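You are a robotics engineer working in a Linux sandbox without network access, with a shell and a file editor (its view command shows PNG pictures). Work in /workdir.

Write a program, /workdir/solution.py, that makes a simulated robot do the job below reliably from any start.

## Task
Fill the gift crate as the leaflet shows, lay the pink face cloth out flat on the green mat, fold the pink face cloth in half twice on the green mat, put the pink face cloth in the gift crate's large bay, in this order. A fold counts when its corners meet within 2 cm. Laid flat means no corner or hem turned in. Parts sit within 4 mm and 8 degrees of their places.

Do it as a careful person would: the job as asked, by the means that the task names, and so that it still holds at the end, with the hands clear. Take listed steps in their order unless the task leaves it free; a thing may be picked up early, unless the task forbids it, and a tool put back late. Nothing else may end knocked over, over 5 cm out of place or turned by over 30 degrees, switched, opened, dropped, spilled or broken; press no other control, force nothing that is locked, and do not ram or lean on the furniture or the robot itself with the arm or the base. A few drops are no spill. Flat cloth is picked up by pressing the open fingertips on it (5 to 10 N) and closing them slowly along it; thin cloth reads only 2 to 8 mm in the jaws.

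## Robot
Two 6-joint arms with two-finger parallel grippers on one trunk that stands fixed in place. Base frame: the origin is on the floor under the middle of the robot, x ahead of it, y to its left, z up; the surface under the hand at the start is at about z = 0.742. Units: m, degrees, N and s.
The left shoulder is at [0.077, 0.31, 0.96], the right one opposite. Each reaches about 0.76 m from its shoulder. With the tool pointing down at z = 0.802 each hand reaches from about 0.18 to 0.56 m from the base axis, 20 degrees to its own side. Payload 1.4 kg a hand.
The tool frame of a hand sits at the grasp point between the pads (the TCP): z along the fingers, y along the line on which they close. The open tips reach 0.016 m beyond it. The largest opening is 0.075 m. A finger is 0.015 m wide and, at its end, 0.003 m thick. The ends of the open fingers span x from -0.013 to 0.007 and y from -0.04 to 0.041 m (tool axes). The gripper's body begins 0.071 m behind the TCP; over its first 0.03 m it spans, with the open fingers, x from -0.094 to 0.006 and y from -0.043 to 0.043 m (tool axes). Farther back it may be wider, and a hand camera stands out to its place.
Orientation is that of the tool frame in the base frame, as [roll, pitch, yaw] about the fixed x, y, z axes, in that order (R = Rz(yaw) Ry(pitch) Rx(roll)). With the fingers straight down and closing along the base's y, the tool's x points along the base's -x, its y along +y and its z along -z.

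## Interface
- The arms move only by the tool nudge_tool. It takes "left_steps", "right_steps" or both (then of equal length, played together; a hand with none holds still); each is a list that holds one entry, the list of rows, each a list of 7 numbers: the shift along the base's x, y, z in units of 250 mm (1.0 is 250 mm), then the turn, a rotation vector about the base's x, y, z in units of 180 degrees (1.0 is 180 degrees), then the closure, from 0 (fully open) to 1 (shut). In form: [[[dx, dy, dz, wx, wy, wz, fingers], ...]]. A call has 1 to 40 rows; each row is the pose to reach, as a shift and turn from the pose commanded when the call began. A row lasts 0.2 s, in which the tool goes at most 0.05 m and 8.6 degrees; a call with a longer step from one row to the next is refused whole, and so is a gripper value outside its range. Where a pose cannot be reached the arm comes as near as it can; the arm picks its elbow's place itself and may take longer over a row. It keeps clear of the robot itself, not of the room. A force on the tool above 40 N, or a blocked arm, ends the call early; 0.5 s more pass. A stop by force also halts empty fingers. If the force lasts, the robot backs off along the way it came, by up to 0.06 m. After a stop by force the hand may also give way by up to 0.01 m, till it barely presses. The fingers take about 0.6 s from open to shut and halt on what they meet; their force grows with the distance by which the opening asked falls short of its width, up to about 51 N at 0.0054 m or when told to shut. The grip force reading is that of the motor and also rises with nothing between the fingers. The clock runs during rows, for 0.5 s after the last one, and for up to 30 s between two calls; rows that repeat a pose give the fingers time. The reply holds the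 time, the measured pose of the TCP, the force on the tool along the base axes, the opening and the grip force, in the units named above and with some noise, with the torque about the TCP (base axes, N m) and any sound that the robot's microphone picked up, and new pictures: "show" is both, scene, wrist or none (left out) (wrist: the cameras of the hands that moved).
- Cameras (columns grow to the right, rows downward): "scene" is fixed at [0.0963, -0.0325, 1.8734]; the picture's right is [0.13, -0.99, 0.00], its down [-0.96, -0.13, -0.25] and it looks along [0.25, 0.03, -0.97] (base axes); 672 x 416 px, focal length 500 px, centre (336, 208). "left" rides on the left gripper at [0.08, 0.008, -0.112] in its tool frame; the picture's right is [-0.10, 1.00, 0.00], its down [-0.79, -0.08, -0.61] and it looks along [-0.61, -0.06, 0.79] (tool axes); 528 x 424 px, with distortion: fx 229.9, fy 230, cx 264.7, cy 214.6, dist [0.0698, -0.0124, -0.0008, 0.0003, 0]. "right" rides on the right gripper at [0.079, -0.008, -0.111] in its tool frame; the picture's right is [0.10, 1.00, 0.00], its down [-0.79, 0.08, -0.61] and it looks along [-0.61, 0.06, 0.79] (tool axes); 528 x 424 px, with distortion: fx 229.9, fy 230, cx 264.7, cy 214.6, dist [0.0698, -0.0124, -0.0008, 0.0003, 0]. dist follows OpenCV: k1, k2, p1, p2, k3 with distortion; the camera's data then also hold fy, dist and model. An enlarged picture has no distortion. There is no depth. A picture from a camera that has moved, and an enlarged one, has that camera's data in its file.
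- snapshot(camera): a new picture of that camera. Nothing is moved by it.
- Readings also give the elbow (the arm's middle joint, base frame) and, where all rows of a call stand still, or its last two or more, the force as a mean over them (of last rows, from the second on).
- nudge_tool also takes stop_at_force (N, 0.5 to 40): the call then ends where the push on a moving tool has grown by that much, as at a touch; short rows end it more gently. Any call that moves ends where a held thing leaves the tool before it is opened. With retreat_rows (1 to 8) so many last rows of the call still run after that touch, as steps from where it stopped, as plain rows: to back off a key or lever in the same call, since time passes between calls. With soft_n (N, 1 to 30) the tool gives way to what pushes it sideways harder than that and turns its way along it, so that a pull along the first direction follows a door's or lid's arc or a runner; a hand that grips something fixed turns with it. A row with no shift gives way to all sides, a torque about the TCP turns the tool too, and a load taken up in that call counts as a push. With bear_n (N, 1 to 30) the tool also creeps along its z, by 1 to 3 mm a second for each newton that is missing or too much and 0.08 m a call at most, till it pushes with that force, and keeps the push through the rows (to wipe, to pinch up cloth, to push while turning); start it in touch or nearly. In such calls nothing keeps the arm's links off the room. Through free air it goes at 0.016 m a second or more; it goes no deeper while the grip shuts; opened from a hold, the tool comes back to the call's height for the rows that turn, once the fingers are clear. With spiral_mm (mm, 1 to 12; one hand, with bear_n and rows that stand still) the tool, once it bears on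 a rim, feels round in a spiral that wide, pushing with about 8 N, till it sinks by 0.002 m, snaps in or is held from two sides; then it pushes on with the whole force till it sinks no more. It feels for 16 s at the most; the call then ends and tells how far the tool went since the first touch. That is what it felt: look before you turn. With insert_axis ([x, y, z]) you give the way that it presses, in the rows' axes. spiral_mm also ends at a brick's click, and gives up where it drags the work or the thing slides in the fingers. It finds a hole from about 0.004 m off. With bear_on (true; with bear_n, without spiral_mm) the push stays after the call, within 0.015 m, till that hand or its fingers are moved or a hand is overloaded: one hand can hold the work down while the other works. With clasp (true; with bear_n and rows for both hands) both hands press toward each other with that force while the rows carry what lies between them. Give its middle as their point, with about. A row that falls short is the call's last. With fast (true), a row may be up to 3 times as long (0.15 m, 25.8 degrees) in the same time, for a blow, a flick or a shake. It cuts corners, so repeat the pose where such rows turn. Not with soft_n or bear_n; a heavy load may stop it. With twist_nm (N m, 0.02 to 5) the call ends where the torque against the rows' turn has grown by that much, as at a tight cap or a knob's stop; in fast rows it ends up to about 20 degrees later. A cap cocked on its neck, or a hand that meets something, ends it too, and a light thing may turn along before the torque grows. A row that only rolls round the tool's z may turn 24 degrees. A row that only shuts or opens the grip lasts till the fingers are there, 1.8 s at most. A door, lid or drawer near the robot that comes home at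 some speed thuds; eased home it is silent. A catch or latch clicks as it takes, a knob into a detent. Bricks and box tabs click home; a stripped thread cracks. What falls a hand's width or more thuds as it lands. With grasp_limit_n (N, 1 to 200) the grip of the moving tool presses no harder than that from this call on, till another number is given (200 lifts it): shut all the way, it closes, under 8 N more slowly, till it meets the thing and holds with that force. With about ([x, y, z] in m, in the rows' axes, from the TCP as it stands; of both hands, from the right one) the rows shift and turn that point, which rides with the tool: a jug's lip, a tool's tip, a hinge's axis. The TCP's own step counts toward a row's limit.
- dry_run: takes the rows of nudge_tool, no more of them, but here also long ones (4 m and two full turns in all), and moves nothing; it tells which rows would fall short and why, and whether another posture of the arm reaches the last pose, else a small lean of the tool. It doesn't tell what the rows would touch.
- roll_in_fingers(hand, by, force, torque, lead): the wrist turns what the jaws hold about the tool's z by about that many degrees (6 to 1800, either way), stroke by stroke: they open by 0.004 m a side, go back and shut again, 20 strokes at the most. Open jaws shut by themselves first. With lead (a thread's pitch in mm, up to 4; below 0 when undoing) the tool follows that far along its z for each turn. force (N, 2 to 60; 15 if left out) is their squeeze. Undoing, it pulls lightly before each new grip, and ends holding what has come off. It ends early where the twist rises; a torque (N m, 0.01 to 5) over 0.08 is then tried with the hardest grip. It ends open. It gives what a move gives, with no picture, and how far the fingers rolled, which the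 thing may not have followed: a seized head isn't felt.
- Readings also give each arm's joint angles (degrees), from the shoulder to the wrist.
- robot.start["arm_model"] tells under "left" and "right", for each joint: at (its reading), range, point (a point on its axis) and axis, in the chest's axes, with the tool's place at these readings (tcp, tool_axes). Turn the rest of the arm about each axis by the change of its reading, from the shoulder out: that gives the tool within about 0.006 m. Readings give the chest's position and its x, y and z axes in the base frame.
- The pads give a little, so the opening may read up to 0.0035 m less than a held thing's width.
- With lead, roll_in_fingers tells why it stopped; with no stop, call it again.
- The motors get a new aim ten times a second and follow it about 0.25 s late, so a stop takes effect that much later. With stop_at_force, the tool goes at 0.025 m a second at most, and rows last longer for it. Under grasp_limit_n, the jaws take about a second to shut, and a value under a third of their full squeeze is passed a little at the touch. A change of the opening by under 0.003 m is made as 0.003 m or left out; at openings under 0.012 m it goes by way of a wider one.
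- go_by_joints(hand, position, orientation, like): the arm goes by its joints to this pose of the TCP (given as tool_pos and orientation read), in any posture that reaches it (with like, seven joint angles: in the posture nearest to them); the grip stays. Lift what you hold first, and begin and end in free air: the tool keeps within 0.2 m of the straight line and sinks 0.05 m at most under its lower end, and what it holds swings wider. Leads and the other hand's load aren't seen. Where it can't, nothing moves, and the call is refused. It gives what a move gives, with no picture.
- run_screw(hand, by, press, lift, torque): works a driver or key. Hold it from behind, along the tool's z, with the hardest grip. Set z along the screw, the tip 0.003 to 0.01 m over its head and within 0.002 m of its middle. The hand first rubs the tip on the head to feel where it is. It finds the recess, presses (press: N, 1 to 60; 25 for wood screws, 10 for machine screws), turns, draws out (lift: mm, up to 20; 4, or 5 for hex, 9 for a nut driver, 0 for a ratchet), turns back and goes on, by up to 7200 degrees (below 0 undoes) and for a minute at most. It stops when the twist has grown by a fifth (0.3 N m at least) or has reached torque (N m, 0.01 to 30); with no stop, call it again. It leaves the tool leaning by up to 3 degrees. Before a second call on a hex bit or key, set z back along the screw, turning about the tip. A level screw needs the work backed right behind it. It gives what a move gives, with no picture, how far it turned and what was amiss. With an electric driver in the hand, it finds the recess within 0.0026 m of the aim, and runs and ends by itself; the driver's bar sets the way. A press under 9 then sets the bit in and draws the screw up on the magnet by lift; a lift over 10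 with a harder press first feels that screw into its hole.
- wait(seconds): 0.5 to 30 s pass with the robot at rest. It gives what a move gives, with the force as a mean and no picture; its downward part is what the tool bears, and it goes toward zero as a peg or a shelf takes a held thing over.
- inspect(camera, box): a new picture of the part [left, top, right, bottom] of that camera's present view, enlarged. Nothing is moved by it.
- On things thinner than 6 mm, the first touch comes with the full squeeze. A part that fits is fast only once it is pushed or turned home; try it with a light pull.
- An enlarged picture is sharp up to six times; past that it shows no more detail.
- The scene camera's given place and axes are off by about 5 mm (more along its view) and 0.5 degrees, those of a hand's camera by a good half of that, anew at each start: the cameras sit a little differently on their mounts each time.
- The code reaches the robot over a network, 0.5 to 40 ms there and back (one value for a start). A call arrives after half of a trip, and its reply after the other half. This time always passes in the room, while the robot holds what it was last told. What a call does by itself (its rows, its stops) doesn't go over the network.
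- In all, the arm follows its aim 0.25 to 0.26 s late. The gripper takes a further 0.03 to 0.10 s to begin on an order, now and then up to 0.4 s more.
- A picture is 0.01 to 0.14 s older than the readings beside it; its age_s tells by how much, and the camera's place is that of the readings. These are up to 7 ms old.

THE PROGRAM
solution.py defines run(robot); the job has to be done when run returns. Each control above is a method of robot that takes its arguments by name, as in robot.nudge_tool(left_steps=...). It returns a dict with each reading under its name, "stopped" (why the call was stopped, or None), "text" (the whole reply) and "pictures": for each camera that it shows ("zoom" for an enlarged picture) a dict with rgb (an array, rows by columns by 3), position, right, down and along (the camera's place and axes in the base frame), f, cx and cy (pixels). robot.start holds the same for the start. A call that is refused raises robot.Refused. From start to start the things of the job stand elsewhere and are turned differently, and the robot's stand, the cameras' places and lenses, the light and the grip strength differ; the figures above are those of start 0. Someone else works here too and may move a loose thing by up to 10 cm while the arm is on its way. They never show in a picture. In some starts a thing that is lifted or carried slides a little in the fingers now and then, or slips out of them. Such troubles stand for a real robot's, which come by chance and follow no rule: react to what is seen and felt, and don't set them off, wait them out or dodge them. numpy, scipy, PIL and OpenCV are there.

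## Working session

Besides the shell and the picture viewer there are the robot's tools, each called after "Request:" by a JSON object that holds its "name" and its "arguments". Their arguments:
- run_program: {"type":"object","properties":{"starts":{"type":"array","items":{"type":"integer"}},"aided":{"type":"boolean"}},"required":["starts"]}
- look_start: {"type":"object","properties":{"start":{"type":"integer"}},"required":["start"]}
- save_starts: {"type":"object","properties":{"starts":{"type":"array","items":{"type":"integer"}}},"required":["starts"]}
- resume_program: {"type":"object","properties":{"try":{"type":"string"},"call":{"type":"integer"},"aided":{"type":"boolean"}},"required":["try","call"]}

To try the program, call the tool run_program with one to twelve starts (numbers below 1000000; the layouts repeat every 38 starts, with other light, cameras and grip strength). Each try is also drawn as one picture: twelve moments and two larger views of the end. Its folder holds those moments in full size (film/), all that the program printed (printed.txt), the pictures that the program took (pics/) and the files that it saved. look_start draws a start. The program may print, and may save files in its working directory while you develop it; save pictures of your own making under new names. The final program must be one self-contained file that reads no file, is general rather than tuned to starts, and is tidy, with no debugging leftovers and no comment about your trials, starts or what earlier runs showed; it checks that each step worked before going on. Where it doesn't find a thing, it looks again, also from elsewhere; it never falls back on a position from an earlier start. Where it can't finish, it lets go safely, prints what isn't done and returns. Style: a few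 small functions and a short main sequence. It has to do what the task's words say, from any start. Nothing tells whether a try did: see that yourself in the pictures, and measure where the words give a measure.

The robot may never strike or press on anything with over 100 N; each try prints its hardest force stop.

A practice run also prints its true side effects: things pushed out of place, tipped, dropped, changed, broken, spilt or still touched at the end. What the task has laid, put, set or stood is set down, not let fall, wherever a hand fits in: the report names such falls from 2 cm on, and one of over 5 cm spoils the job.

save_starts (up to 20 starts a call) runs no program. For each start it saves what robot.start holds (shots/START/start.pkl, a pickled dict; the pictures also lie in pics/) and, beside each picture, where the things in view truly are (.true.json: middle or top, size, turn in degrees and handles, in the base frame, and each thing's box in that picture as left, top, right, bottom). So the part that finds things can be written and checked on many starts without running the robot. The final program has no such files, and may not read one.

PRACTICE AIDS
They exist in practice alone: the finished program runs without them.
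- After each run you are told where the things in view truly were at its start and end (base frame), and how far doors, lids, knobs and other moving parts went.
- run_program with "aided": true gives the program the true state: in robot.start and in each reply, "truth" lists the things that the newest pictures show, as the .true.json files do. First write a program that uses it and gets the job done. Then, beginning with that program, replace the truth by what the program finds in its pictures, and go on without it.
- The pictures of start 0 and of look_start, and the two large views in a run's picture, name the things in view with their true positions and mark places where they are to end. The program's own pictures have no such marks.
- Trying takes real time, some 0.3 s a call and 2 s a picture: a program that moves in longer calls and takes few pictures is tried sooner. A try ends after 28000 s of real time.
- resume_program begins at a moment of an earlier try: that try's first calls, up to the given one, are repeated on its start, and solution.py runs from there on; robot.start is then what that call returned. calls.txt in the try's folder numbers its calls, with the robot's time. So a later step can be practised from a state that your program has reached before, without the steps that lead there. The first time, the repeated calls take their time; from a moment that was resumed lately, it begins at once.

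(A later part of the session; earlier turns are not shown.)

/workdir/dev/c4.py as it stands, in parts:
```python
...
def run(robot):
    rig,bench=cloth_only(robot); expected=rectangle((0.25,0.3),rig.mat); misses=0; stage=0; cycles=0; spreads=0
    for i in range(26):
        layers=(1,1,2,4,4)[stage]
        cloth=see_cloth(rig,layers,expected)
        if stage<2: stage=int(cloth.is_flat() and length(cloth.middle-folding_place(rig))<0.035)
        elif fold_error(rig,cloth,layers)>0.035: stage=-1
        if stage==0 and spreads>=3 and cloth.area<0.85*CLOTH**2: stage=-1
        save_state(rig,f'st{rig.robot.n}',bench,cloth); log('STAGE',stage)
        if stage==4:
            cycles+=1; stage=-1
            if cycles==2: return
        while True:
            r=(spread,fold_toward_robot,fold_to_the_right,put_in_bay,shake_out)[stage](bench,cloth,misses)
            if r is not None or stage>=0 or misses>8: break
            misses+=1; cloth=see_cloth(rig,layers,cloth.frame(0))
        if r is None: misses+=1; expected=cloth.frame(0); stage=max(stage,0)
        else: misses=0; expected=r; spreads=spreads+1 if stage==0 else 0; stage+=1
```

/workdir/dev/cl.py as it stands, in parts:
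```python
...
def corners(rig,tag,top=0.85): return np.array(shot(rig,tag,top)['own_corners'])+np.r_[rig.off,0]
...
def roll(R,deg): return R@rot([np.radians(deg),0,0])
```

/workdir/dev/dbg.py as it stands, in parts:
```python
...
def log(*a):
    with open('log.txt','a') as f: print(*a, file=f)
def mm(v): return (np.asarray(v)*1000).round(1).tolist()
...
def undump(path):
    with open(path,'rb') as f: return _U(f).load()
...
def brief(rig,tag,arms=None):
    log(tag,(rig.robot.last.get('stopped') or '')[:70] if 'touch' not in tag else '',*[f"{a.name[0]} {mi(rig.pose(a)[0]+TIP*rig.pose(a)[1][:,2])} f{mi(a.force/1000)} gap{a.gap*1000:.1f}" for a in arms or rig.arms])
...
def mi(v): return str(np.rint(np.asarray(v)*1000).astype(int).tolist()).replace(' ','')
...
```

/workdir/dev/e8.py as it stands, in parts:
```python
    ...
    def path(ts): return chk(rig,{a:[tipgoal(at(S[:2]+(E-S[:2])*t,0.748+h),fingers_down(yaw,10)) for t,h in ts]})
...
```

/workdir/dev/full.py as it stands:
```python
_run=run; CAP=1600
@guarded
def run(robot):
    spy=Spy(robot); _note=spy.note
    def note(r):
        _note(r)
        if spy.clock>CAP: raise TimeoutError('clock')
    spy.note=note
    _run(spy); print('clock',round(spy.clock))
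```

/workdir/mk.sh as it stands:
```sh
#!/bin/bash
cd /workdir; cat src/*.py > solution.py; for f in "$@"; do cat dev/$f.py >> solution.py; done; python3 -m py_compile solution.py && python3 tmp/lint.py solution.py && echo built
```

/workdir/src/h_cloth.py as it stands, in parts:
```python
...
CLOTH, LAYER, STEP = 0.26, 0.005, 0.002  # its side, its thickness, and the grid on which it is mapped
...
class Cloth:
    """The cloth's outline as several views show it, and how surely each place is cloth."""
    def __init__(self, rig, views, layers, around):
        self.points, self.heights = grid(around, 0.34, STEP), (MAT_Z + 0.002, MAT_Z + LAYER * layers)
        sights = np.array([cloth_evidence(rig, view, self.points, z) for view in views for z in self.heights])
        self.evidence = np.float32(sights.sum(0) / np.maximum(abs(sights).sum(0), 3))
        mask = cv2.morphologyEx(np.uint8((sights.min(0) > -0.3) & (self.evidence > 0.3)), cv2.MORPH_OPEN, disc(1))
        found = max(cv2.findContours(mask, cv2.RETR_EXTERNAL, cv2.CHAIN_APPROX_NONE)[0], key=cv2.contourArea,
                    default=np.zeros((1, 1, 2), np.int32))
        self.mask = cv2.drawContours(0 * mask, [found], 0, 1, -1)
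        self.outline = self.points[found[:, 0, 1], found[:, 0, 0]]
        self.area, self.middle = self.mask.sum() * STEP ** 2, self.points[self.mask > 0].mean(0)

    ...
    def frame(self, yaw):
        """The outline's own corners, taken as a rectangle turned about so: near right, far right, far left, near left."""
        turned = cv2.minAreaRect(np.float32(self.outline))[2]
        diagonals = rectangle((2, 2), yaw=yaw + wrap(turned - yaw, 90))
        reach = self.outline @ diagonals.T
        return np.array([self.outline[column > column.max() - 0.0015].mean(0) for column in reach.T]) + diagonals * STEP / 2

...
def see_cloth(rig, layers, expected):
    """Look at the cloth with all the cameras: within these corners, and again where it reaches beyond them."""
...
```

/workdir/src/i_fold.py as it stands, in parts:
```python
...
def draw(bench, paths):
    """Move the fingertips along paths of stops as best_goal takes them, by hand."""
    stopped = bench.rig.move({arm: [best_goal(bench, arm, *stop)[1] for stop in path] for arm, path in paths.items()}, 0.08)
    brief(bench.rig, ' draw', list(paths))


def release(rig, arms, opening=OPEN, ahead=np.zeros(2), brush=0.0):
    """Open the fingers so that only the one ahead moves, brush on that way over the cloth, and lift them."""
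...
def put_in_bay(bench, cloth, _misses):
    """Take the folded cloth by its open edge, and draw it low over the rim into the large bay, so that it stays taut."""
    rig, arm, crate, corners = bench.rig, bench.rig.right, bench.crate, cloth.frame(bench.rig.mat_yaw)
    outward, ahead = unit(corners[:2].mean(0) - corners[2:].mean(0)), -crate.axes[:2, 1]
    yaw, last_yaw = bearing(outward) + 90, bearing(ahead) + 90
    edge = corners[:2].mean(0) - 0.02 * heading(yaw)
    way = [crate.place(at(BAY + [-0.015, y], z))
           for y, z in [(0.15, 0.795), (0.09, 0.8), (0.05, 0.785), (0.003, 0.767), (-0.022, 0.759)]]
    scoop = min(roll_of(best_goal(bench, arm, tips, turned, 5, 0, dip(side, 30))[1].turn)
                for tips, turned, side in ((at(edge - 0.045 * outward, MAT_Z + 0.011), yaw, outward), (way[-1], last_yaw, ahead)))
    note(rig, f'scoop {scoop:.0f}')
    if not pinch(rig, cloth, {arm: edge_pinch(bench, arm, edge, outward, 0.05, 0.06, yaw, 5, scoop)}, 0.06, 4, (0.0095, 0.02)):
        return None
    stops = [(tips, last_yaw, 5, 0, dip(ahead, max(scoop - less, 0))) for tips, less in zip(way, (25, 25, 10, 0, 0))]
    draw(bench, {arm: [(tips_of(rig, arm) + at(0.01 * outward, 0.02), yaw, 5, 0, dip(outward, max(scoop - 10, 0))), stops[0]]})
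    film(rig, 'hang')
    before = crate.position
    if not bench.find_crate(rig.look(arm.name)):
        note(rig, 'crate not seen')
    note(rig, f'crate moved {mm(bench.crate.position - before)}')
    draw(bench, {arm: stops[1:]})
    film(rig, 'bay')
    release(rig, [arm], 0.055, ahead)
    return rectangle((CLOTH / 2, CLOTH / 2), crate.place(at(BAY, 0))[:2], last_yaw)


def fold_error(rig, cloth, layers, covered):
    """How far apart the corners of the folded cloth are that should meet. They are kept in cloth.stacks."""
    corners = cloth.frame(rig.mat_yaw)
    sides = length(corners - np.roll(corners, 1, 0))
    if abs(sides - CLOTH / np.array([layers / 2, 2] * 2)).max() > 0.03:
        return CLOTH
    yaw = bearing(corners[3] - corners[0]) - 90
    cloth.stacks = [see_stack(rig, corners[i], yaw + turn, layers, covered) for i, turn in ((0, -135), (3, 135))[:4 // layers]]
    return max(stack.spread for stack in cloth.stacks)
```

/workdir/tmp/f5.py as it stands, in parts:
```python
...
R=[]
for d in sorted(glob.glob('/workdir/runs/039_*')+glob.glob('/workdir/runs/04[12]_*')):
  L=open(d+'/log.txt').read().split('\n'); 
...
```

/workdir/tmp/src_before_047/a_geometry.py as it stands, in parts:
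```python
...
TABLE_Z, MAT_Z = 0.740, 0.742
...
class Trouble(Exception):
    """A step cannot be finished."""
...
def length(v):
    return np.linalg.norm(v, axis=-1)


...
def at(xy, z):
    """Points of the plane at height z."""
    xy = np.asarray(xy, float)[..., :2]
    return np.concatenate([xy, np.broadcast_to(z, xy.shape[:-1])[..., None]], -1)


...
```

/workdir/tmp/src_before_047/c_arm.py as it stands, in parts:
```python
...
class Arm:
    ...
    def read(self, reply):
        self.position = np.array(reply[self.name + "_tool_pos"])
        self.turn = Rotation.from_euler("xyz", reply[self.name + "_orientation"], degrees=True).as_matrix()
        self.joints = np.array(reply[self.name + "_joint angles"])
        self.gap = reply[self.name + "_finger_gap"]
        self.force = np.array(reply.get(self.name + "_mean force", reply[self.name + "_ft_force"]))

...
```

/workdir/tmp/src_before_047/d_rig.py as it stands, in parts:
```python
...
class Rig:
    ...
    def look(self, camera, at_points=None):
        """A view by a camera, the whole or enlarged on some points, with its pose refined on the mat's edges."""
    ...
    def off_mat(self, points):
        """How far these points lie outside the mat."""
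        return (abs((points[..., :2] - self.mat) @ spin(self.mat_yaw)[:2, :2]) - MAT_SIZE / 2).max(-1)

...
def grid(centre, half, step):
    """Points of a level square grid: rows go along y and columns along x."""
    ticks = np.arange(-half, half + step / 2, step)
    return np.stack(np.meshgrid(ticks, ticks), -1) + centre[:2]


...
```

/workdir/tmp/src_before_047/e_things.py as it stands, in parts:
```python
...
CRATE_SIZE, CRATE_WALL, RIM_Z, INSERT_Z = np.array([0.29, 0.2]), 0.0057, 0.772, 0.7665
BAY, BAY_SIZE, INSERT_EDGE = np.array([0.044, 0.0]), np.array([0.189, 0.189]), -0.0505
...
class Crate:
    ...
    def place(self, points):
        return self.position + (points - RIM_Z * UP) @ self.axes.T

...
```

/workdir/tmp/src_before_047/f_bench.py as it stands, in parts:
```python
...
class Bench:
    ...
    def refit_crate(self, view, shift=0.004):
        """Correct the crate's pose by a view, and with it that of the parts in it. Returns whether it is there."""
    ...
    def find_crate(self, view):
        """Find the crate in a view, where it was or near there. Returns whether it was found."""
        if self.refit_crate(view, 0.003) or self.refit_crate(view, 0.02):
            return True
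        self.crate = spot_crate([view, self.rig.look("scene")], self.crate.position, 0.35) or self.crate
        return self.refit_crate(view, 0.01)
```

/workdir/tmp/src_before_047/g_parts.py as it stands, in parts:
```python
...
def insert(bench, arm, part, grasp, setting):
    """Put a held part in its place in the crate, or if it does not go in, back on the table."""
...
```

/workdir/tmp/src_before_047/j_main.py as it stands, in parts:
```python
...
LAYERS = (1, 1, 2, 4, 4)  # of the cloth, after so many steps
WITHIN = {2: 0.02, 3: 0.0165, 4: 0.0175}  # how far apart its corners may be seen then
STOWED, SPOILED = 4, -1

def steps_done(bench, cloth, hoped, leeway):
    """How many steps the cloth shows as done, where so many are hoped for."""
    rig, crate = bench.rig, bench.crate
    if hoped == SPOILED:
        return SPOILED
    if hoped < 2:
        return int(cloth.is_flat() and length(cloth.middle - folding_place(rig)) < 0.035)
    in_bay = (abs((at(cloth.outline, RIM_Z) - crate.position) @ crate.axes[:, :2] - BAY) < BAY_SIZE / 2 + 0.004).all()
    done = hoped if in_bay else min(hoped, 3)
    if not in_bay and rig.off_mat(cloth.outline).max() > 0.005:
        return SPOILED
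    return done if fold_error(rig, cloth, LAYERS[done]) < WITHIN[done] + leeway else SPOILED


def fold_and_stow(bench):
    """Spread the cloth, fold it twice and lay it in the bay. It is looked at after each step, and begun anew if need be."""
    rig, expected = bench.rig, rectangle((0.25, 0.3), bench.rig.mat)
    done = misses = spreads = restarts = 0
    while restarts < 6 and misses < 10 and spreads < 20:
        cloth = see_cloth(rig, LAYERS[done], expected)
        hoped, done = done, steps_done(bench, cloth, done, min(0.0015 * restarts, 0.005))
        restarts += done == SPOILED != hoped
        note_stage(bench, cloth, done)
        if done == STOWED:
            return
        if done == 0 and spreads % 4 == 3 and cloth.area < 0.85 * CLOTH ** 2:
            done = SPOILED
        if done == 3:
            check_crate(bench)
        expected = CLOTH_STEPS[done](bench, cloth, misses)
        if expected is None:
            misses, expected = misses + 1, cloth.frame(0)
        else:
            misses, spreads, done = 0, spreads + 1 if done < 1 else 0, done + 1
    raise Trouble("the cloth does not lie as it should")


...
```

```bash
cd /workdir && grep -H "draw stopped" runs/0[34]*_*/log.txt | cut -c1-230 | tail -30; grep -h "the held thing left" runs/*/log.txt | cut -c1-330 | tail -3; grep -rh "passed its limit" runs/042_start1/calls.txt | head -3 | cut -c1-600
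```

```text
runs/041_start7/log.txt: draw stopped in row 23 (right hand): the held thing left the tool; the comm l [427,60,1007] f[-1,0,-1] gap3.7 r [417,-153,1005] f[-1,-1,0] gap0.0
runs/042_start1/log.txt: draw stopped in row 3 (left hand): the force on the tool passed its limit a l [450,242,762] f[4,1,-13] gap4.2 r [444,74,780] f[-5,-6,0] gap3.4
runs/042_start1/log.txt: draw stopped in row 3 (left hand): the force on the tool passed its limit a l [438,242,761] f[-2,1,-9] gap4.2 r [436,70,787] f[-4,-4,0] gap3.4
runs/042_start1/log.txt: draw stopped in row 3 (left hand): the force on the tool passed its limit a l [439,240,789] f[1,0,-16] gap4.2 r [441,65,819] f[-5,-5,-1] gap3.0
runs/042_start1/log.txt: draw stopped in row 3 (left hand): the force on the tool passed its limit a l [433,239,789] f[-1,1,-15] gap4.2 r [432,65,828] f[-4,-4,0] gap3.0
runs/042_start1/log.txt: draw stopped in row 11 (left hand): the force on the tool passed its limit  l [385,222,925] f[8,-1,-16] gap3.0 r [402,60,939] f[1,3,-3] gap2.7
runs/042_start1/log.txt: draw stopped in row 8 (left hand): the force on the tool passed its limit a l [449,216,927] f[6,-1,-12] gap3.0 r [464,45,937] f[4,7,-1] gap2.7
  TEXT 689 nudge_tool stopped in row 23 (right hand): the held thing left the tool; the commanded pose is now the measured one
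 draw stopped in row 23 (right hand): the held thing left the tool; the comm l [427,60,1007] f[-1,0,-1] gap3.7 r [417,-153,1005] f[-1,-1,0] gap0.0
  TEXT 34 nudge_tool stopped in row 12 (right hand): the held thing left the tool; the commanded pose is now the measured one
```

```bash
cd /workdir && python3 - <<'E'
def sub(f,a,b):
    s=open(f).read(); assert s.count(a)==1,(f,a,s.count(a)); open(f,'w').write(s.replace(a,b))
f='src/i_fold.py'
sub(f,'''    brief(bench.rig, ' draw', list(paths))
''','''    brief(bench.rig, ' draw', list(paths))
    if stopped and "force" in stopped:
        raise Trouble("the cloth is caught")
''')
f='src/h_cloth.py'
sub(f,'''        self.points, self.heights = grid(around, 0.34, STEP), (MAT_Z + 0.002, MAT_Z + LAYER * layers)
''','''        self.points = grid(around, 0.34, STEP)
        self.heights = [MAT_Z + LAYER * layers] + [MAT_Z + 0.002] * int(rig.off_mat(around) < 0)  # the crate hides its foot
''')
f='src/j_main.py'
sub(f,'def steps_done(bench, cloth, hoped, leeway):','def steps_done(bench, cloth, hoped, covered, leeway):')
sub(f,'fold_error(rig, cloth, LAYERS[done])','fold_error(rig, cloth, LAYERS[done], covered)')
sub(f,'3: 0.0165','3: 0.017')
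sub(f,'''    done = misses = spreads = restarts = 0
''','''    done = misses = spreads = restarts = 0
    cloth = None
''')
sub(f,'''        cloth = see_cloth(rig, LAYERS[done], expected)
        hoped, done = done, steps_done(bench, cloth, done, min''','''        covered = cloth.stacks[0].corners[:, :2] if done == 3 and not misses else []
        cloth = see_cloth(rig, LAYERS[done], expected)
        hoped, done = done, steps_done(bench, cloth, done, covered, min''')
sub('dev/c4.py','fold_error(rig,cloth,layers)','fold_error(rig,cloth,layers,[])')
E
./mk.sh dbg full; cat tmp/env.py; grep -n "MAT_Z\b.*=" src/[abe]*.py | head -3; cat > tmp/b1.py <<'E'
import sys; sys.path.insert(0,'tmp')
from env import *
import re
for d in sorted(glob.glob('/workdir/runs/039_*')+glob.glob('/workdir/runs/04[12]_*')):
  L=open(d+'/log.txt').read().split('\n')
  for i in [i for i,l in enumerate(L) if 'film bay' in l]:
    l=next((L[j] for j in range(i,min(i+8,len(L))) if 'CLOTH' in L[j]),None); st=next((L[j] for j in range(i,min(i+12,len(L))) if L[j].startswith('STATE')),None)
    if not l or not st: continue
    rig,(bench,cloth)=undump(d+'/'+st.split()[1]+'.pkl'); mat,V,T=undump(d+f'/c{int(l.split()[0]):03d}.pkl')
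    for v in V: v.rgb=v.rgb.astype(np.float32)
    c=Cloth(rig,V,4,bench.crate.place(at(BAY,0))[:2]); q=c.frame(rig.mat_yaw); o=cloth.frame(rig.mat_yaw)
    print(d[14:],f'{cloth.area/CLOTH**2:.2f} {mi(length(o-np.roll(o,1,0)))} -> {c.area/CLOTH**2:.2f}',mi(length(q-np.roll(q,1,0))),mi(abs((at(c.outline, RIM_Z) - bench.crate.position) @ bench.crate.axes[:, :2] - BAY).max(0)),l[l.index('MAX'):] if 'MAX' in l else '')
E
timeout 500 python3 tmp/b1.py
```

```text
built
import glob,json,sys,pickle
sys.path.insert(0,'/workdir/tmp')
for f in sorted(glob.glob('/workdir/src/*.py')): exec(compile(open(f).read(),f,'exec'))
exec(open('/workdir/dev/dbg.py').read())
from grid import grid as montage
def true(s):
    T={}
    for c in ('scene','left','right'):
        for t in json.load(open(f'/workdir/shots/{s}/pics/000_{c}.true.json'))['things']: T[t['name']]=t
    return T
def bgr(v): return np.ascontiguousarray(v.rgb[:,:,::-1]).clip(0,255).astype(np.uint8)
def dots(im,P,col=(0,255,0),r=1):
    for p in np.reshape(P,(-1,2)):
        if abs(p).max()<5000: cv2.circle(im,tuple(np.rint(p*16).astype(int)),int(r*16),col,-1,cv2.LINE_AA,4)
    return im
def survey(s):
    rig,V=undump(f'/workdir/runs/019_start{s}/survey.pkl'); m=at(rig.mat,MAT_Z)
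    for c,v,j in V: v.rgb=v.rgb.astype(np.float32); v.position=m+(v.position-m)*1.0102
    T=true(s); off=rig.mat-(np.array(T["gift crate's large bay"]['top'][:2])+[-0.019,0.325])
    return rig,V,T,off
src/a_geometry.py:11:TABLE_Z, MAT_Z = 0.740, 0.742
src/e_things.py:122:def coloured(views, points, colours, foot=MAT_Z, reach=0):
039_start1 0.25 [110,108,137,136] -> 0.27 [119,107,142,138] [76,74] MAX 17
039_start1 0.24 [116,131,105,137] -> 0.26 [121,132,113,134] [74,76] MAX 14
039_start13 0.26 [130,130,111,134] -> 0.27 [135,130,117,133] [77,79] MAX 16
039_start13 0.27 [126,133,131,134] -> 0.28 [134,133,134,131] [73,79] MAX 29
039_start14 0.24 [113,134,106,135] -> 0.26 [124,136,113,135] [74,80] MAX 22
039_start14 0.25 [112,109,139,136] -> 0.28 [116,125,144,135] [82,78] MAX 19
039_start17 0.25 [125,129,114,133] -> 0.26 [127,132,118,134] [84,76] MAX 17
039_start17 0.26 [104,132,140,138] -> 0.27 [103,135,137,139] [80,78] MAX 24
039_start2 0.24 [117,129,108,131] -> 0.26 [127,132,113,133] [76,72] MAX 22
039_start2 0.24 [113,123,118,137] -> 0.26 [120,127,122,135] [80,78] MAX 20
039_start23 0.25 [121,130,115,136] -> 0.27 [126,135,121,136] [76,82] MAX 9
039_start23 0.26 [107,130,121,135] -> 0.27 [123,123,128,136] [78,84] MAX 13
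039_start33 0.24 [121,129,115,129] -> 0.26 [123,133,117,131] [78,74] MAX 27
039_start33 0.27 [115,137,131,133] -> 0.28 [119,137,133,135] [80,84] MAX 22
039_start5 0.22 [118,118,110,134] -> 0.27 [133,119,131,134] [72,74] MAX 22
041_start0 0.23 [113,128,104,136] -> 0.26 [126,134,117,135] [78,82] MAX 8
041_start11 0.23 [110,119,116,134] -> 0.26 [122,125,128,134] [75,82] MAX 9
041_start14 0.24 [111,106,136,133] -> 0.27 [126,106,145,135] [78,84] MAX 24
041_start2 0.25 [116,108,131,135] -> 0.27 [125,114,133,134] [83,72] MAX 17
041_start20 0.24 [120,136,118,126] -> 0.25 [116,138,118,130] [71,74] MAX 21
041_start4 0.20 [96,115,104,132] -> 0.27 [126,107,141,133] [79,72] MAX 14
041_start5 0.24 [115,112,136,130] -> 0.26 [125,117,135,132] [78,74] MAX 15
041_start6 0.25 [114,134,109,136] -> 0.27 [123,136,117,133] [79,73] MAX 18
```

```bash
cd /workdir && python3 - <<'E'
def sub(f,a,b):
    s=open(f).read(); assert s.count(a)==1,(f,a,s.count(a)); open(f,'w').write(s.replace(a,b))
f='src/i_fold.py'
sub(f,'''    before = crate.position
    if not bench.find_crate(rig.look(arm.name)):
        note(rig, 'crate not seen')
    note(rig, f'crate moved {mm(bench.crate.position - before)}')
''','''    note(rig, f'crate seen {bench.refit_crate(rig.look(arm.name), 0.01)} {bench.fit.met.sum()} {bench.fit.share:.2f} moved {mm(bench.crate.position - crate.position)}')
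''')
sub(f,'.max() > 0.03:\n        return CLOTH','.max() > 0.035:\n        return CLOTH')
E
sed -i 's/CAP=1600/CAP=1750/' dev/full.py; ./mk.sh dbg full
cat tmp/S
```

```text
built
#!/usr/bin/env python3
import sys,glob,re
for d in sorted(glob.glob(f'/workdir/runs/{sys.argv[1]}_start*')):
    print('==',d.split('start')[1]); line=''
    for l in open(d+'/log.txt'):
        if m:=re.search(r'^ *(\d+) +\d+ CLOTH ([\d.]+) *(FLAT)?.*open [\d.]+ top [\d.]+ (.*)',l):
            o=re.sub(r' c1\[.*?\]','',m[4]); a=float(m[2])
            line+=f' @{m[1]} A{a:.2f}'+(' FLAT' if m[3] else ''); off=o
        elif m:=re.search(r'STACK (\d) \S+ spread (\d+) true (\d+)',l): line+=f' s{m[2]}/{m[3]}'
        elif m:=re.search(r'^STAGE (-?\d)',l):
            line+=f' S{m[1]}'
            if int(m[1])>=2 or ' s' in line[-14:]: print(line,off); line=''
            else: line+=';'
        elif l.startswith(' shut'): line+=' g'+'/'.join(re.findall(r'gap([\d.]+)',l))
        elif 'TEXT' in l and 'left the tool' not in l: line+=' !'+(re.search(r'meet the (\w+)|can.t take|force',l) or ['?'])[0].split()[-1]
        elif 'TUNE' in l: line+=' '+'='.join(l.split()[1:])
        elif 'scoop' in l: line+=' sc'+l.split()[-1]
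        elif 'film shake' in l: line+='~'
        elif 'moved' in l: line+=' MOVED'
    print(line)
```

Request:
{"name": "run_program", "arguments": {"starts": [1,3,8,10,12,13,15,17,19,21,22,23], "aided": true}}

```text
start 1: the program ran to its end; ended at 1752 s after 943 calls; force stops 0; side effects: none; picture: runs/047_start1/film.png
truly, at the start (base frame, m): soap dish middle [0.284, 0.406, 0.751], turned 164.0 degrees; round soap middle [0.631, 0.337, 0.752], turned 53.0 degrees; bath oil vial middle [0.45, 0.37, 0.776], turned 106.0 degrees; salt jar middle [0.522, 0.416, 0.773], turned -43.0 degrees; pink face cloth middle [0.4, 0.176, 0.764], its own corners [[0.397, 0.252, 0.748], [0.355, 0.16, 0.745], [0.445, 0.049, 0.745], [0.462, 0.257, 0.747]], 32% lying open; green mat top [0.383, 0.125, 0.742], turned 90.0 degrees; gift crate's large bay top [0.402, -0.2, 0.745], turned 90.0 degrees; pink cap middle [0.344, 0.509, 0.753], turned -90.0 degrees; yellow cap middle [0.303, 0.509, 0.753], turned -90.0 degrees; green cap middle [0.262, 0.509, 0.753], turned -90.0 degrees; gift crate middle [0.358, -0.2, 0.756], turned -90.0 degrees; display sign middle [0.458, 0.55, 0.78], turned -90.0 degrees; green cap middle [0.344, 0.55, 0.753], turned -90.0 degrees; yellow cap middle [0.303, 0.55, 0.753], turned -90.0 degrees; cap tray middle [0.303, 0.55, 0.744], turned -90.0 degrees; pink cap middle [0.262, 0.55, 0.753], turned -90.0 degrees
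truly, at the end (base frame, m): soap dish middle [0.262, -0.154, 0.769], turned -90.0 degrees; round soap middle [0.263, -0.154, 0.793], turned 35.0 degrees; bath oil vial middle [0.262, -0.22, 0.794], turned -45.0 degrees; salt jar middle [0.263, -0.267, 0.791], turned 45.0 degrees; pink face cloth middle [0.348, 0.035, 0.754], its own corners [[0.277, -0.02, 0.745], [0.288, -0.02, 0.766], [0.278, -0.024, 0.758], [0.282, -0.028, 0.753]], 27% lying open; green mat top [0.383, 0.125, 0.742], turned 90.0 degrees; gift crate's large bay top [0.402, -0.2, 0.745], turned 90.0 degrees; gift crate middle [0.358, -0.2, 0.756], turned -90.0 degrees; pink cap middle [0.262, 0.55, 0.753], turned -90.0 degrees; green cap middle [0.262, 0.509, 0.753], turned -90.0 degrees; yellow cap middle [0.262, 0.591, 0.753], turned -90.0 degrees; yellow cap middle [0.303, 0.55, 0.753], turned -90.0 degrees; yellow cap middle [0.303, 0.509, 0.753], turned -90.0 degrees; green cap middle [0.303, 0.591, 0.753], turned -90.0 degrees; cap tray middle [0.303, 0.55, 0.744], turned -90.0 degrees; green cap middle [0.344, 0.55, 0.753], turned -90.0 degrees
truly, parts that move: brown soap box left front ear turns from 90 (shut) to 0 (open) degrees: 0 at the start, 0 to 0 on the way, 0 at the end; brown soap box wall top turns from 90 (shut) to 0 (open) degrees: 0 at the start, 0 to 0 on the way, 0 at the end; brown soap box inner wall turns from 90 (shut) to 0 (open) degrees: 0 at the start, 0 to 0 on the way, 0 at the end; brown soap box front wall turns from 90 (shut) to 0 (open) degrees: -0 at the start, -0 to -0 on the way, -0 at the end; brown soap box left side turns from 90 (shut) to 0 (open) degrees: 0 at the start, 0 to 0 on the way, 0 at the end; brown soap box right front ear turns from 90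 (shut) to 0 (open) degrees: 0 at the start, 0 to 0 on the way, 0 at the end; brown soap box left lid wing turns from 90 (shut) to 0 (open) degrees: 0 at the start, 0 to 0 on the way, 0 at the end; brown soap box lid turns from 90 (shut) to 0 (open) degrees: 0 at the start, 0 to 0 on the way, 0 at the end
EXC TimeoutError('clock') ['run:2356', 'run:2213', 'fold_and_stow:2189', 'put_in_bay:2127', 'pinch:1944', 'look:696', 'call:565', 'f:2240', 'note:2354']

start 3: the program ran to its end; ended at 1394 s after 788 calls; force stops 0; side effects: none; picture: runs/047_start3/film.png
truly, at the start (base frame, m): soap dish middle [0.263, 0.154, 0.751], turned -5.0 degrees; round soap middle [0.446, 0.151, 0.752], turned 48.0 degrees; bath oil vial middle [0.353, 0.114, 0.776], turned -79.0 degrees; salt jar middle [0.586, 0.176, 0.773], turned 41.0 degrees; pink face cloth middle [0.406, -0.139, 0.762], its own corners [[0.391, -0.064, 0.746], [0.354, -0.16, 0.745], [0.461, -0.267, 0.745], [0.47, -0.051, 0.746]], 35% lying open; green mat top [0.383, -0.125, 0.742], turned 90.0 degrees; gift crate's large bay top [0.402, -0.45, 0.745], turned 90.0 degrees; green cap middle [0.303, 0.341, 0.753], turned -90.0 degrees; yellow cap middle [0.262, 0.341, 0.753], turned -90.0 degrees; pink cap middle [0.344, 0.341, 0.753], turned -90.0 degrees; yellow cap middle [0.303, 0.3, 0.753], turned -90.0 degrees; pink cap middle [0.262, 0.3, 0.753], turned -90.0 degrees; green cap middle [0.344, 0.3, 0.753], turned -90.0 degrees; cap tray middle [0.303, 0.3, 0.744], turned -90.0 degrees; lip balm display middle [0.413, 0.5, 0.782], turned -90.0 degrees; yellow cap middle [0.303, 0.259, 0.753], turned -90.0 degrees
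truly, at the end (base frame, m): soap dish middle [0.262, -0.403, 0.769], turned -90.0 degrees; round soap middle [0.26, -0.402, 0.793], turned 100.0 degrees; bath oil vial middle [0.261, -0.469, 0.794], turned -116.0 degrees; salt jar middle [0.261, -0.517, 0.791], turned -95.0 degrees; pink face cloth middle [0.403, -0.441, 0.757], its own corners [[0.346, -0.507, 0.751], [0.335, -0.494, 0.748], [0.34, -0.5, 0.769], [0.335, -0.504, 0.754]], 27% lying open; green mat top [0.383, -0.125, 0.742], turned 90.0 degrees; gift crate's large bay top [0.401, -0.45, 0.745], turned 90.0 degrees; mint lip balm middle [0.322, 0.654, 0.776], turned -40.0 degrees; gift crate middle [0.357, -0.45, 0.756], turned -90.0 degrees; lavender soap middle [0.318, -0.645, 0.752], turned -86.0 degrees; rose lip balm middle [0.368, 0.654, 0.776], turned -40.0 degrees; honey lip balm middle [0.322, 0.7, 0.776], turned -90.0 degrees; lip balm display middle [0.413, 0.5, 0.782], turned -90.0 degrees; honey lip balm middle [0.414, 0.654, 0.776], turned 10.0 degrees; yellow cap middle [0.262, 0.341, 0.753], turned -90.0 degrees; green cap middle [0.303, 0.341, 0.753], turned -90.0 degrees
truly, parts that move: brown soap box left front ear turns from 90 (shut) to 0 (open) degrees: 0 at the start, 0 to 0 on the way, 0 at the end; brown soap box left side turns from 90 (shut) to 0 (open) degrees: 0 at the start, 0 to 0 on the way, 0 at the end; brown soap box left back ear turns from 90 (shut) to 0 (open) degrees: 0 at the start, 0 to 0 on the way, 0 at the end; brown soap box inner wall turns from 90 (shut) to 0 (open) degrees: 0 at the start, 0 to 0 on the way, 0 at the end; brown soap box wall top turns from 90 (shut) to 0 (open) degrees: 0 at the start, 0 to 0 on the way, 0 at the end; brown soap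 box front wall turns from 90 (shut) to 0 (open) degrees: -0 at the start, -0 to -0 on the way, -0 at the end
clock 1394

start 8: the program ran to its end; ended at 690 s after 438 calls; force stops 1, the hardest at 40 N; side effects: none; picture: runs/047_start8/film.png
truly, at the start (base frame, m): soap dish middle [0.407, 0.204, 0.753], turned 116.0 degrees; round soap middle [0.756, 0.125, 0.752], turned -179.0 degrees; bath oil vial middle [0.496, 0.268, 0.776], turned -126.0 degrees; salt jar middle [0.567, 0.231, 0.773], turned 65.0 degrees; pink face cloth middle [0.471, -0.034, 0.761], its own corners [[0.468, 0.029, 0.748], [0.404, -0.033, 0.745], [0.483, -0.179, 0.745], [0.564, 0.024, 0.749]], 38% lying open; green mat top [0.483, -0.025, 0.742], turned 90.0 degrees; gift crate's large bay top [0.502, -0.35, 0.745], turned 90.0 degrees; yellow cap middle [0.362, 0.441, 0.753], turned -90.0 degrees; pink cap middle [0.362, 0.4, 0.753], turned -90.0 degrees; green cap middle [0.362, 0.359, 0.753], turned -90.0 degrees; green cap middle [0.403, 0.441, 0.753], turned -90.0 degrees; yellow cap middle [0.403, 0.4, 0.753], turned -90.0 degrees; yellow cap middle [0.403, 0.359, 0.753], turned -90.0 degrees; cap tray middle [0.403, 0.4, 0.744], turned -90.0 degrees; pink cap middle [0.444, 0.441, 0.753], turned -90.0 degrees; green cap middle [0.444, 0.4, 0.753], turned -90.0 degrees
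truly, at the end (base frame, m): soap dish middle [0.366, -0.306, 0.769], turned -90.0 degrees; round soap middle [0.368, -0.305, 0.793], turned -179.0 degrees; bath oil vial middle [0.365, -0.372, 0.794], turned 56.0 degrees; salt jar middle [0.366, -0.419, 0.791], turned -10.0 degrees; pink face cloth middle [0.502, -0.352, 0.757], its own corners [[0.437, -0.41, 0.767], [0.437, -0.408, 0.748], [0.439, -0.417, 0.751], [0.435, -0.418, 0.758]], 26% lying open; green mat top [0.483, -0.025, 0.742], turned 90.0 degrees; gift crate's large bay top [0.505, -0.353, 0.745], turned 90.0 degrees; yellow cap middle [0.362, 0.441, 0.753], turned -90.0 degrees; pink cap middle [0.362, 0.4, 0.753], turned -90.0 degrees; lavender soap middle [0.418, -0.545, 0.752], turned -86.0 degrees; green cap middle [0.403, 0.441, 0.753], turned -90.0 degrees; brown soap box left front ear middle [0.371, -0.659, 0.741], turned to 0.0 degrees (shut 90.0, open 0.0); green cap middle [0.362, 0.359, 0.753], turned -90.0 degrees; yellow cap middle [0.403, 0.4, 0.753], turned -90.0 degrees; cap tray middle [0.403, 0.4, 0.744], turned -90.0 degrees; pink cap middle [0.444, 0.441, 0.753], turned -90.0 degrees
truly, parts that move: brown soap box left front ear turns from 90 (shut) to 0 (open) degrees: 0 at the start, 0 to 0 on the way, 0 at the end; brown soap box inner wall turns from 90 (shut) to 0 (open) degrees: 0 at the start, 0 to 0 on the way, 0 at the end; brown soap box wall top turns from 90 (shut) to 0 (open) degrees: 0 at the start, 0 to 0 on the way, 0 at the end; brown soap box left side turns from 90 (shut) to 0 (open) degrees: 0 at the start, 0 to 0 on the way, 0 at the end; brown soap box front wall turns from 90 (shut) to 0 (open) degrees: -0 at the start, -0 to -0 on the way, -0 at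 the end; brown soap box left back ear turns from 90 (shut) to 0 (open) degrees: 0 at the start, 0 to 0 on the way, 0 at the end
clock 690

start 10: the program ran to its end; ended at 814 s after 529 calls; force stops 0; side effects: none; picture: runs/047_start10/film.png
truly, at the start (base frame, m): soap dish middle [0.291, 0.248, 0.751], turned 147.0 degrees; round soap middle [0.449, 0.213, 0.752], turned 172.0 degrees; bath oil vial middle [0.478, 0.363, 0.776], turned -42.0 degrees; salt jar middle [0.572, 0.238, 0.773], turned -83.0 degrees; pink face cloth middle [0.353, 0.011, 0.762], its own corners [[0.355, 0.071, 0.746], [0.292, 0.007, 0.745], [0.38, -0.132, 0.745], [0.424, 0.087, 0.749]], 37% lying open; green mat top [0.333, -0.025, 0.742], turned 90.0 degrees; gift crate's large bay top [0.352, -0.35, 0.745], turned 90.0 degrees; green cap middle [0.253, 0.441, 0.753], turned -90.0 degrees; pink cap middle [0.294, 0.442, 0.753], turned -90.0 degrees; yellow cap middle [0.211, 0.441, 0.753], turned -90.0 degrees; yellow cap middle [0.253, 0.4, 0.753], turned -90.0 degrees; green cap middle [0.294, 0.4, 0.753], turned -90.0 degrees; pink cap middle [0.211, 0.4, 0.753], turned -90.0 degrees; cap tray middle [0.253, 0.4, 0.744], turned -90.0 degrees; yellow cap middle [0.253, 0.359, 0.753], turned -90.0 degrees; pink cap middle [0.294, 0.359, 0.753], turned -90.0 degrees
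truly, at the end (base frame, m): soap dish middle [0.227, -0.303, 0.769], turned 90.0 degrees; round soap middle [0.229, -0.304, 0.793], turned 16.0 degrees; bath oil vial middle [0.225, -0.369, 0.794], turned 125.0 degrees; salt jar middle [0.225, -0.416, 0.791], turned 51.0 degrees; pink face cloth middle [0.368, -0.341, 0.757], its own corners [[0.301, -0.393, 0.768], [0.31, -0.406, 0.748], [0.306, -0.407, 0.753], [0.309, -0.409, 0.759]], 25% lying open; green mat top [0.333, -0.025, 0.742], turned 90.0 degrees; gift crate's large bay top [0.365, -0.349, 0.745], turned 90.0 degrees; lavender soap middle [0.268, -0.545, 0.752], turned -86.0 degrees; green cap middle [0.253, 0.441, 0.753], turned -90.0 degrees; yellow cap middle [0.211, 0.441, 0.753], turned -90.0 degrees; pink cap middle [0.294, 0.442, 0.753], turned -90.0 degrees; lip balm display middle [0.363, 0.6, 0.782], turned -90.0 degrees; yellow cap middle [0.253, 0.4, 0.753], turned -90.0 degrees; pink cap middle [0.211, 0.4, 0.753], turned -90.0 degrees; brown soap box left front ear middle [0.222, -0.659, 0.741], turned to 0.0 degrees (shut 90.0, open 0.0); green cap middle [0.294, 0.4, 0.753], turned -90.0 degrees
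truly, parts that move: brown soap box left side turns from 90 (shut) to 0 (open) degrees: 0 at the start, 0 to 0 on the way, 0 at the end; brown soap box inner wall turns from 90 (shut) to 0 (open) degrees: 0 at the start, 0 to 0 on the way, 0 at the end; brown soap box left back ear turns from 90 (shut) to 0 (open) degrees: 0 at the start, 0 to 0 on the way, 0 at the end; brown soap box left front ear turns from 90 (shut) to 0 (open) degrees: 0 at the start, 0 to 0 on the way, 0 at the end; brown soap box front wall turns from 90 (shut) to 0 (open) degrees: -0 at the start, -0 to -0 on the way, -0 at the end; brown soap box wall top turns from 90 (shut) to 0 (open) degrees: 0 at the start, 0 to 0 on the way, 0 at the end; brown soap box back wall turns from 90 (shut) to 0 (open) degrees: -0 at the start, -0 to -0 on the way, -0 at the end; brown soap box left lid wing turns from 90 (shut) to 0 (open) degrees: 0 at the start, 0 to 0 on the way, 0 at the end
clock 814

start 12: the program ran to its end; ended at 905 s after 562 calls; force stops 0; side effects: none; picture: runs/047_start12/film.png
truly, at the start (base frame, m): soap dish middle [0.275, 0.247, 0.751], turned 21.0 degrees; round soap middle [0.651, 0.205, 0.752], turned -38.0 degrees; bath oil vial middle [0.527, 0.211, 0.776], turned 121.0 degrees; salt jar middle [0.371, 0.213, 0.773], turned -171.0 degrees; pink face cloth middle [0.367, 0.005, 0.763], its own corners [[0.371, 0.071, 0.745], [0.311, -0.004, 0.745], [0.387, -0.14, 0.745], [0.417, 0.079, 0.745]], 35% lying open; green mat top [0.383, -0.025, 0.742], turned 90.0 degrees; gift crate's large bay top [0.402, -0.35, 0.745], turned 90.0 degrees; yellow cap middle [0.262, 0.441, 0.753], turned -90.0 degrees; green cap middle [0.303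, 0.441, 0.753], turned -90.0 degrees; pink cap middle [0.262, 0.4, 0.753], turned -90.0 degrees; yellow cap middle [0.303, 0.4, 0.753], turned -90.0 degrees; pink cap middle [0.344, 0.441, 0.753], turned -90.0 degrees; green cap middle [0.262, 0.359, 0.753], turned -90.0 degrees; green cap middle [0.344, 0.4, 0.753], turned -90.0 degrees; cap tray middle [0.303, 0.4, 0.744], turned -90.0 degrees; yellow cap middle [0.303, 0.359, 0.753], turned -90.0 degrees
truly, at the end (base frame, m): soap dish middle [0.264, -0.304, 0.769], turned 90.0 degrees; round soap middle [0.262, -0.303, 0.793], turned -110.0 degrees; bath oil vial middle [0.262, -0.371, 0.794], turned -180.0 degrees; salt jar middle [0.262, -0.417, 0.791], turned -53.0 degrees; pink face cloth middle [0.4, -0.345, 0.758], its own corners [[0.344, -0.411, 0.767], [0.334, -0.403, 0.748], [0.339, -0.413, 0.752], [0.34, -0.413, 0.758]], 26% lying open; green mat top [0.383, -0.025, 0.742], turned 90.0 degrees; gift crate's large bay top [0.402, -0.352, 0.745], turned 90.0 degrees; yellow cap middle [0.262, 0.441, 0.753], turned -90.0 degrees; lavender soap middle [0.318, -0.545, 0.752], turned -86.0 degrees; green cap middle [0.303, 0.441, 0.753], turned -90.0 degrees; pink cap middle [0.262, 0.4, 0.753], turned -90.0 degrees; brown soap box left front ear middle [0.271, -0.659, 0.741], turned to 0.0 degrees (shut 90.0, open 0.0); yellow cap middle [0.303, 0.4, 0.753], turned -90.0 degrees; pink cap middle [0.344, 0.441, 0.753], turned -90.0 degrees; green cap middle [0.262, 0.359, 0.753], turned -90.0 degrees; cap tray middle [0.303, 0.4, 0.744], turned -90.0 degrees
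truly, parts that move: brown soap box left front ear turns from 90 (shut) to 0 (open) degrees: 0 at the start, 0 to 0 on the way, 0 at the end; brown soap box left side turns from 90 (shut) to 0 (open) degrees: 0 at the start, 0 to 0 on the way, 0 at the end; brown soap box wall top turns from 90 (shut) to 0 (open) degrees: 0 at the start, 0 to 0 on the way, 0 at the end; brown soap box inner wall turns from 90 (shut) to 0 (open) degrees: 0 at the start, 0 to 0 on the way, 0 at the end; brown soap box left back ear turns from 90 (shut) to 0 (open) degrees: 0 at the start, 0 to 0 on the way, 0 at the end; brown soap box back wall turns from 90 (shut) to 0 (open) degrees: -0 at the start, -0 to -0 on the way, -0 at the end; brown soap box left lid wing turns from 90 (shut) to 0 (open) degrees: 0 at the start, 0 to 0 on the way, 0 at the end; brown soap box front wall turns from 90 (shut) to 0 (open) degrees: -0 at the start, -0 to -0 on the way, -0 at the end
clock 905

start 13: the program ran to its end; ended at 1755 s after 884 calls; force stops 0; side effects: none; picture: runs/047_start13/film.png
truly, at the start (base frame, m): soap dish middle [0.196, 0.313, 0.753], turned 130.0 degrees; round soap middle [0.33, 0.342, 0.752], turned 73.0 degrees; bath oil vial middle [0.426, 0.308, 0.776], turned 99.0 degrees; salt jar middle [0.512, 0.381, 0.773], turned 44.0 degrees; pink face cloth middle [0.343, 0.135, 0.763], its own corners [[0.346, 0.21, 0.751], [0.288, 0.128, 0.745], [0.366, 0.0, 0.745], [0.409, 0.211, 0.747]], 34% lying open; green mat top [0.333, 0.075, 0.742], turned 90.0 degrees; gift crate's large bay top [0.352, -0.25, 0.745], turned 90.0 degrees; pink cap middle [0.212, 0.5, 0.753], turned -90.0 degrees; yellow cap middle [0.212, 0.541, 0.753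], turned -90.0 degrees; yellow cap middle [0.253, 0.5, 0.753], turned -90.0 degrees; green cap middle [0.253, 0.541, 0.753], turned -90.0 degrees; green cap middle [0.212, 0.459, 0.753], turned -90.0 degrees; yellow cap middle [0.253, 0.459, 0.753], turned -90.0 degrees; green cap middle [0.294, 0.5, 0.753], turned -90.0 degrees; pink cap middle [0.294, 0.541, 0.753], turned -90.0 degrees; cap tray middle [0.253, 0.5, 0.744], turned -90.0 degrees
truly, at the end (base frame, m): soap dish middle [0.227, -0.203, 0.769], turned -90.0 degrees; round soap middle [0.226, -0.201, 0.793], turned -96.0 degrees; bath oil vial middle [0.225, -0.269, 0.794], turned -99.0 degrees; salt jar middle [0.226, -0.315, 0.791], turned -135.0 degrees; pink face cloth middle [0.368, 0.076, 0.747], its own corners [[0.488, -0.066, 0.748], [0.458, 0.191, 0.745], [0.252, 0.223, 0.745], [0.27, -0.039, 0.745]], 92% lying open; green mat top [0.333, 0.075, 0.742], turned 90.0 degrees; gift crate's large bay top [0.365, -0.249, 0.745], turned 90.0 degrees; brown soap box left front ear middle [0.221, -0.559, 0.741], turned to 0.0 degrees (shut 90.0, open 0.0); brown soap box left side middle [0.316, -0.559, 0.741], turned to 0.0 degrees (shut 90.0, open 0.0); lavender soap middle [0.268, -0.445, 0.752], turned -86.0 degrees; brown soap box front wall middle [0.223, -0.67, 0.741], turned to -0.0 degrees (shut 90.0, open 0.0); brown soap box wall top middle [0.2, -0.67, 0.741], turned to 0.0 degrees (shut 90.0, open 0.0); brown soap box middle [0.316, -0.67, 0.741], turned -90.0 degrees; charcoal soap middle [0.378, -0.45, 0.752], turned -95.0 degrees; brown soap box inner wall middle [0.177, -0.67, 0.741], turned to 0.0 degrees (shut 90.0, open 0.0); brown soap box left back ear middle [0.409, -0.559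, 0.741], turned to 0.0 degrees (shut 90.0, open 0.0)
truly, parts that move: brown soap box left side turns from 90 (shut) to 0 (open) degrees: 0 at the start, 0 to 0 on the way, 0 at the end; brown soap box left back ear turns from 90 (shut) to 0 (open) degrees: 0 at the start, 0 to 0 on the way, 0 at the end; brown soap box back wall turns from 90 (shut) to 0 (open) degrees: -0 at the start, -0 to -0 on the way, -0 at the end; brown soap box right side turns from 90 (shut) to 0 (open) degrees: 0 at the start, 0 to 0 on the way, 0 at the end; brown soap box left lid wing turns from 90 (shut) to 0 (open) degrees: 0 at the start, 0 to 0 on the way, 0 at the end; brown soap box lid turns from 90 (shut) to 0 (open) degrees: 0 at the start, 0 to 0 on the way, 0 at the end; brown soap box lid flap turns from 90 (shut) to 0 (open) degrees: 0 at the start, 0 to 0 on the way, 0 at the end; brown soap box left front ear turns from 90 (shut) to 0 (open) degrees: 0 at the start, 0 to 0 on the way, 0 at the end
EXC TimeoutError('clock') ['run:2356', 'run:2213', 'fold_and_stow:2179', 'see_cloth:1796', 'tour:830', 'travel:672', 'through:611', 'play:600', 'call:565', 'f:2240', 'note:2354']

start 15: the program ran to its end; ended at 1242 s after 686 calls; force stops 0; side effects: none; picture: runs/047_start15/film.png
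truly, at the start (base frame, m): soap dish middle [0.303, 0.295, 0.753], turned -50.0 degrees; round soap middle [0.63, 0.281, 0.752], turned 58.0 degrees; bath oil vial middle [0.394, 0.346, 0.776], turned 132.0 degrees; salt jar middle [0.499, 0.351, 0.773], turned -148.0 degrees; pink face cloth middle [0.447, 0.076, 0.764], its own corners [[0.449, 0.148, 0.748], [0.397, 0.065, 0.745], [0.476, -0.056, 0.745], [0.519, 0.15, 0.747]], 32% lying open; green mat top [0.383, 0.075, 0.742], turned 90.0 degrees; gift crate's large bay top [0.402, -0.25, 0.745], turned 90.0 degrees; pink cap middle [0.261, 0.5, 0.753], turned -90.0 degrees; yellow cap middle [0.261, 0.542, 0.753], turned -90.0 degrees; green cap middle [0.261, 0.459, 0.753], turned -90.0 degrees; yellow cap middle [0.303, 0.5, 0.753], turned -90.0 degrees; green cap middle [0.303, 0.542, 0.753], turned -90.0 degrees; yellow cap middle [0.303, 0.459, 0.753], turned -90.0 degrees; cap tray middle [0.303, 0.5, 0.744], turned -90.0 degrees; green cap middle [0.344, 0.5, 0.753], turned -90.0 degrees; pink cap middle [0.344, 0.542, 0.753], turned -90.0 degrees
truly, at the end (base frame, m): soap dish middle [0.263, -0.204, 0.769], turned -90.0 degrees; round soap middle [0.263, -0.204, 0.793], turned 102.0 degrees; bath oil vial middle [0.262, -0.269, 0.794], turned -46.0 degrees; salt jar middle [0.263, -0.317, 0.791], turned -163.0 degrees; pink face cloth middle [0.401, -0.249, 0.757], its own corners [[0.34, -0.317, 0.758], [0.343, -0.311, 0.771], [0.335, -0.306, 0.748], [0.347, -0.319, 0.751]], 27% lying open; green mat top [0.383, 0.075, 0.742], turned 90.0 degrees; gift crate's large bay top [0.402, -0.25, 0.745], turned 90.0 degrees; yellow cap middle [0.261, 0.542, 0.753], turned -90.0 degrees; pink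 cap middle [0.261, 0.5, 0.753], turned -90.0 degrees; green cap middle [0.303, 0.542, 0.753], turned -90.0 degrees; yellow cap middle [0.303, 0.5, 0.753], turned -90.0 degrees; green cap middle [0.261, 0.459, 0.753], turned -90.0 degrees; brown soap box left front ear middle [0.272, -0.559, 0.741], turned to 0.0 degrees (shut 90.0, open 0.0); yellow cap middle [0.303, 0.459, 0.753], turned -90.0 degrees; pink cap middle [0.344, 0.542, 0.753], turned -90.0 degrees; cap tray middle [0.303, 0.5, 0.744], turned -90.0 degrees
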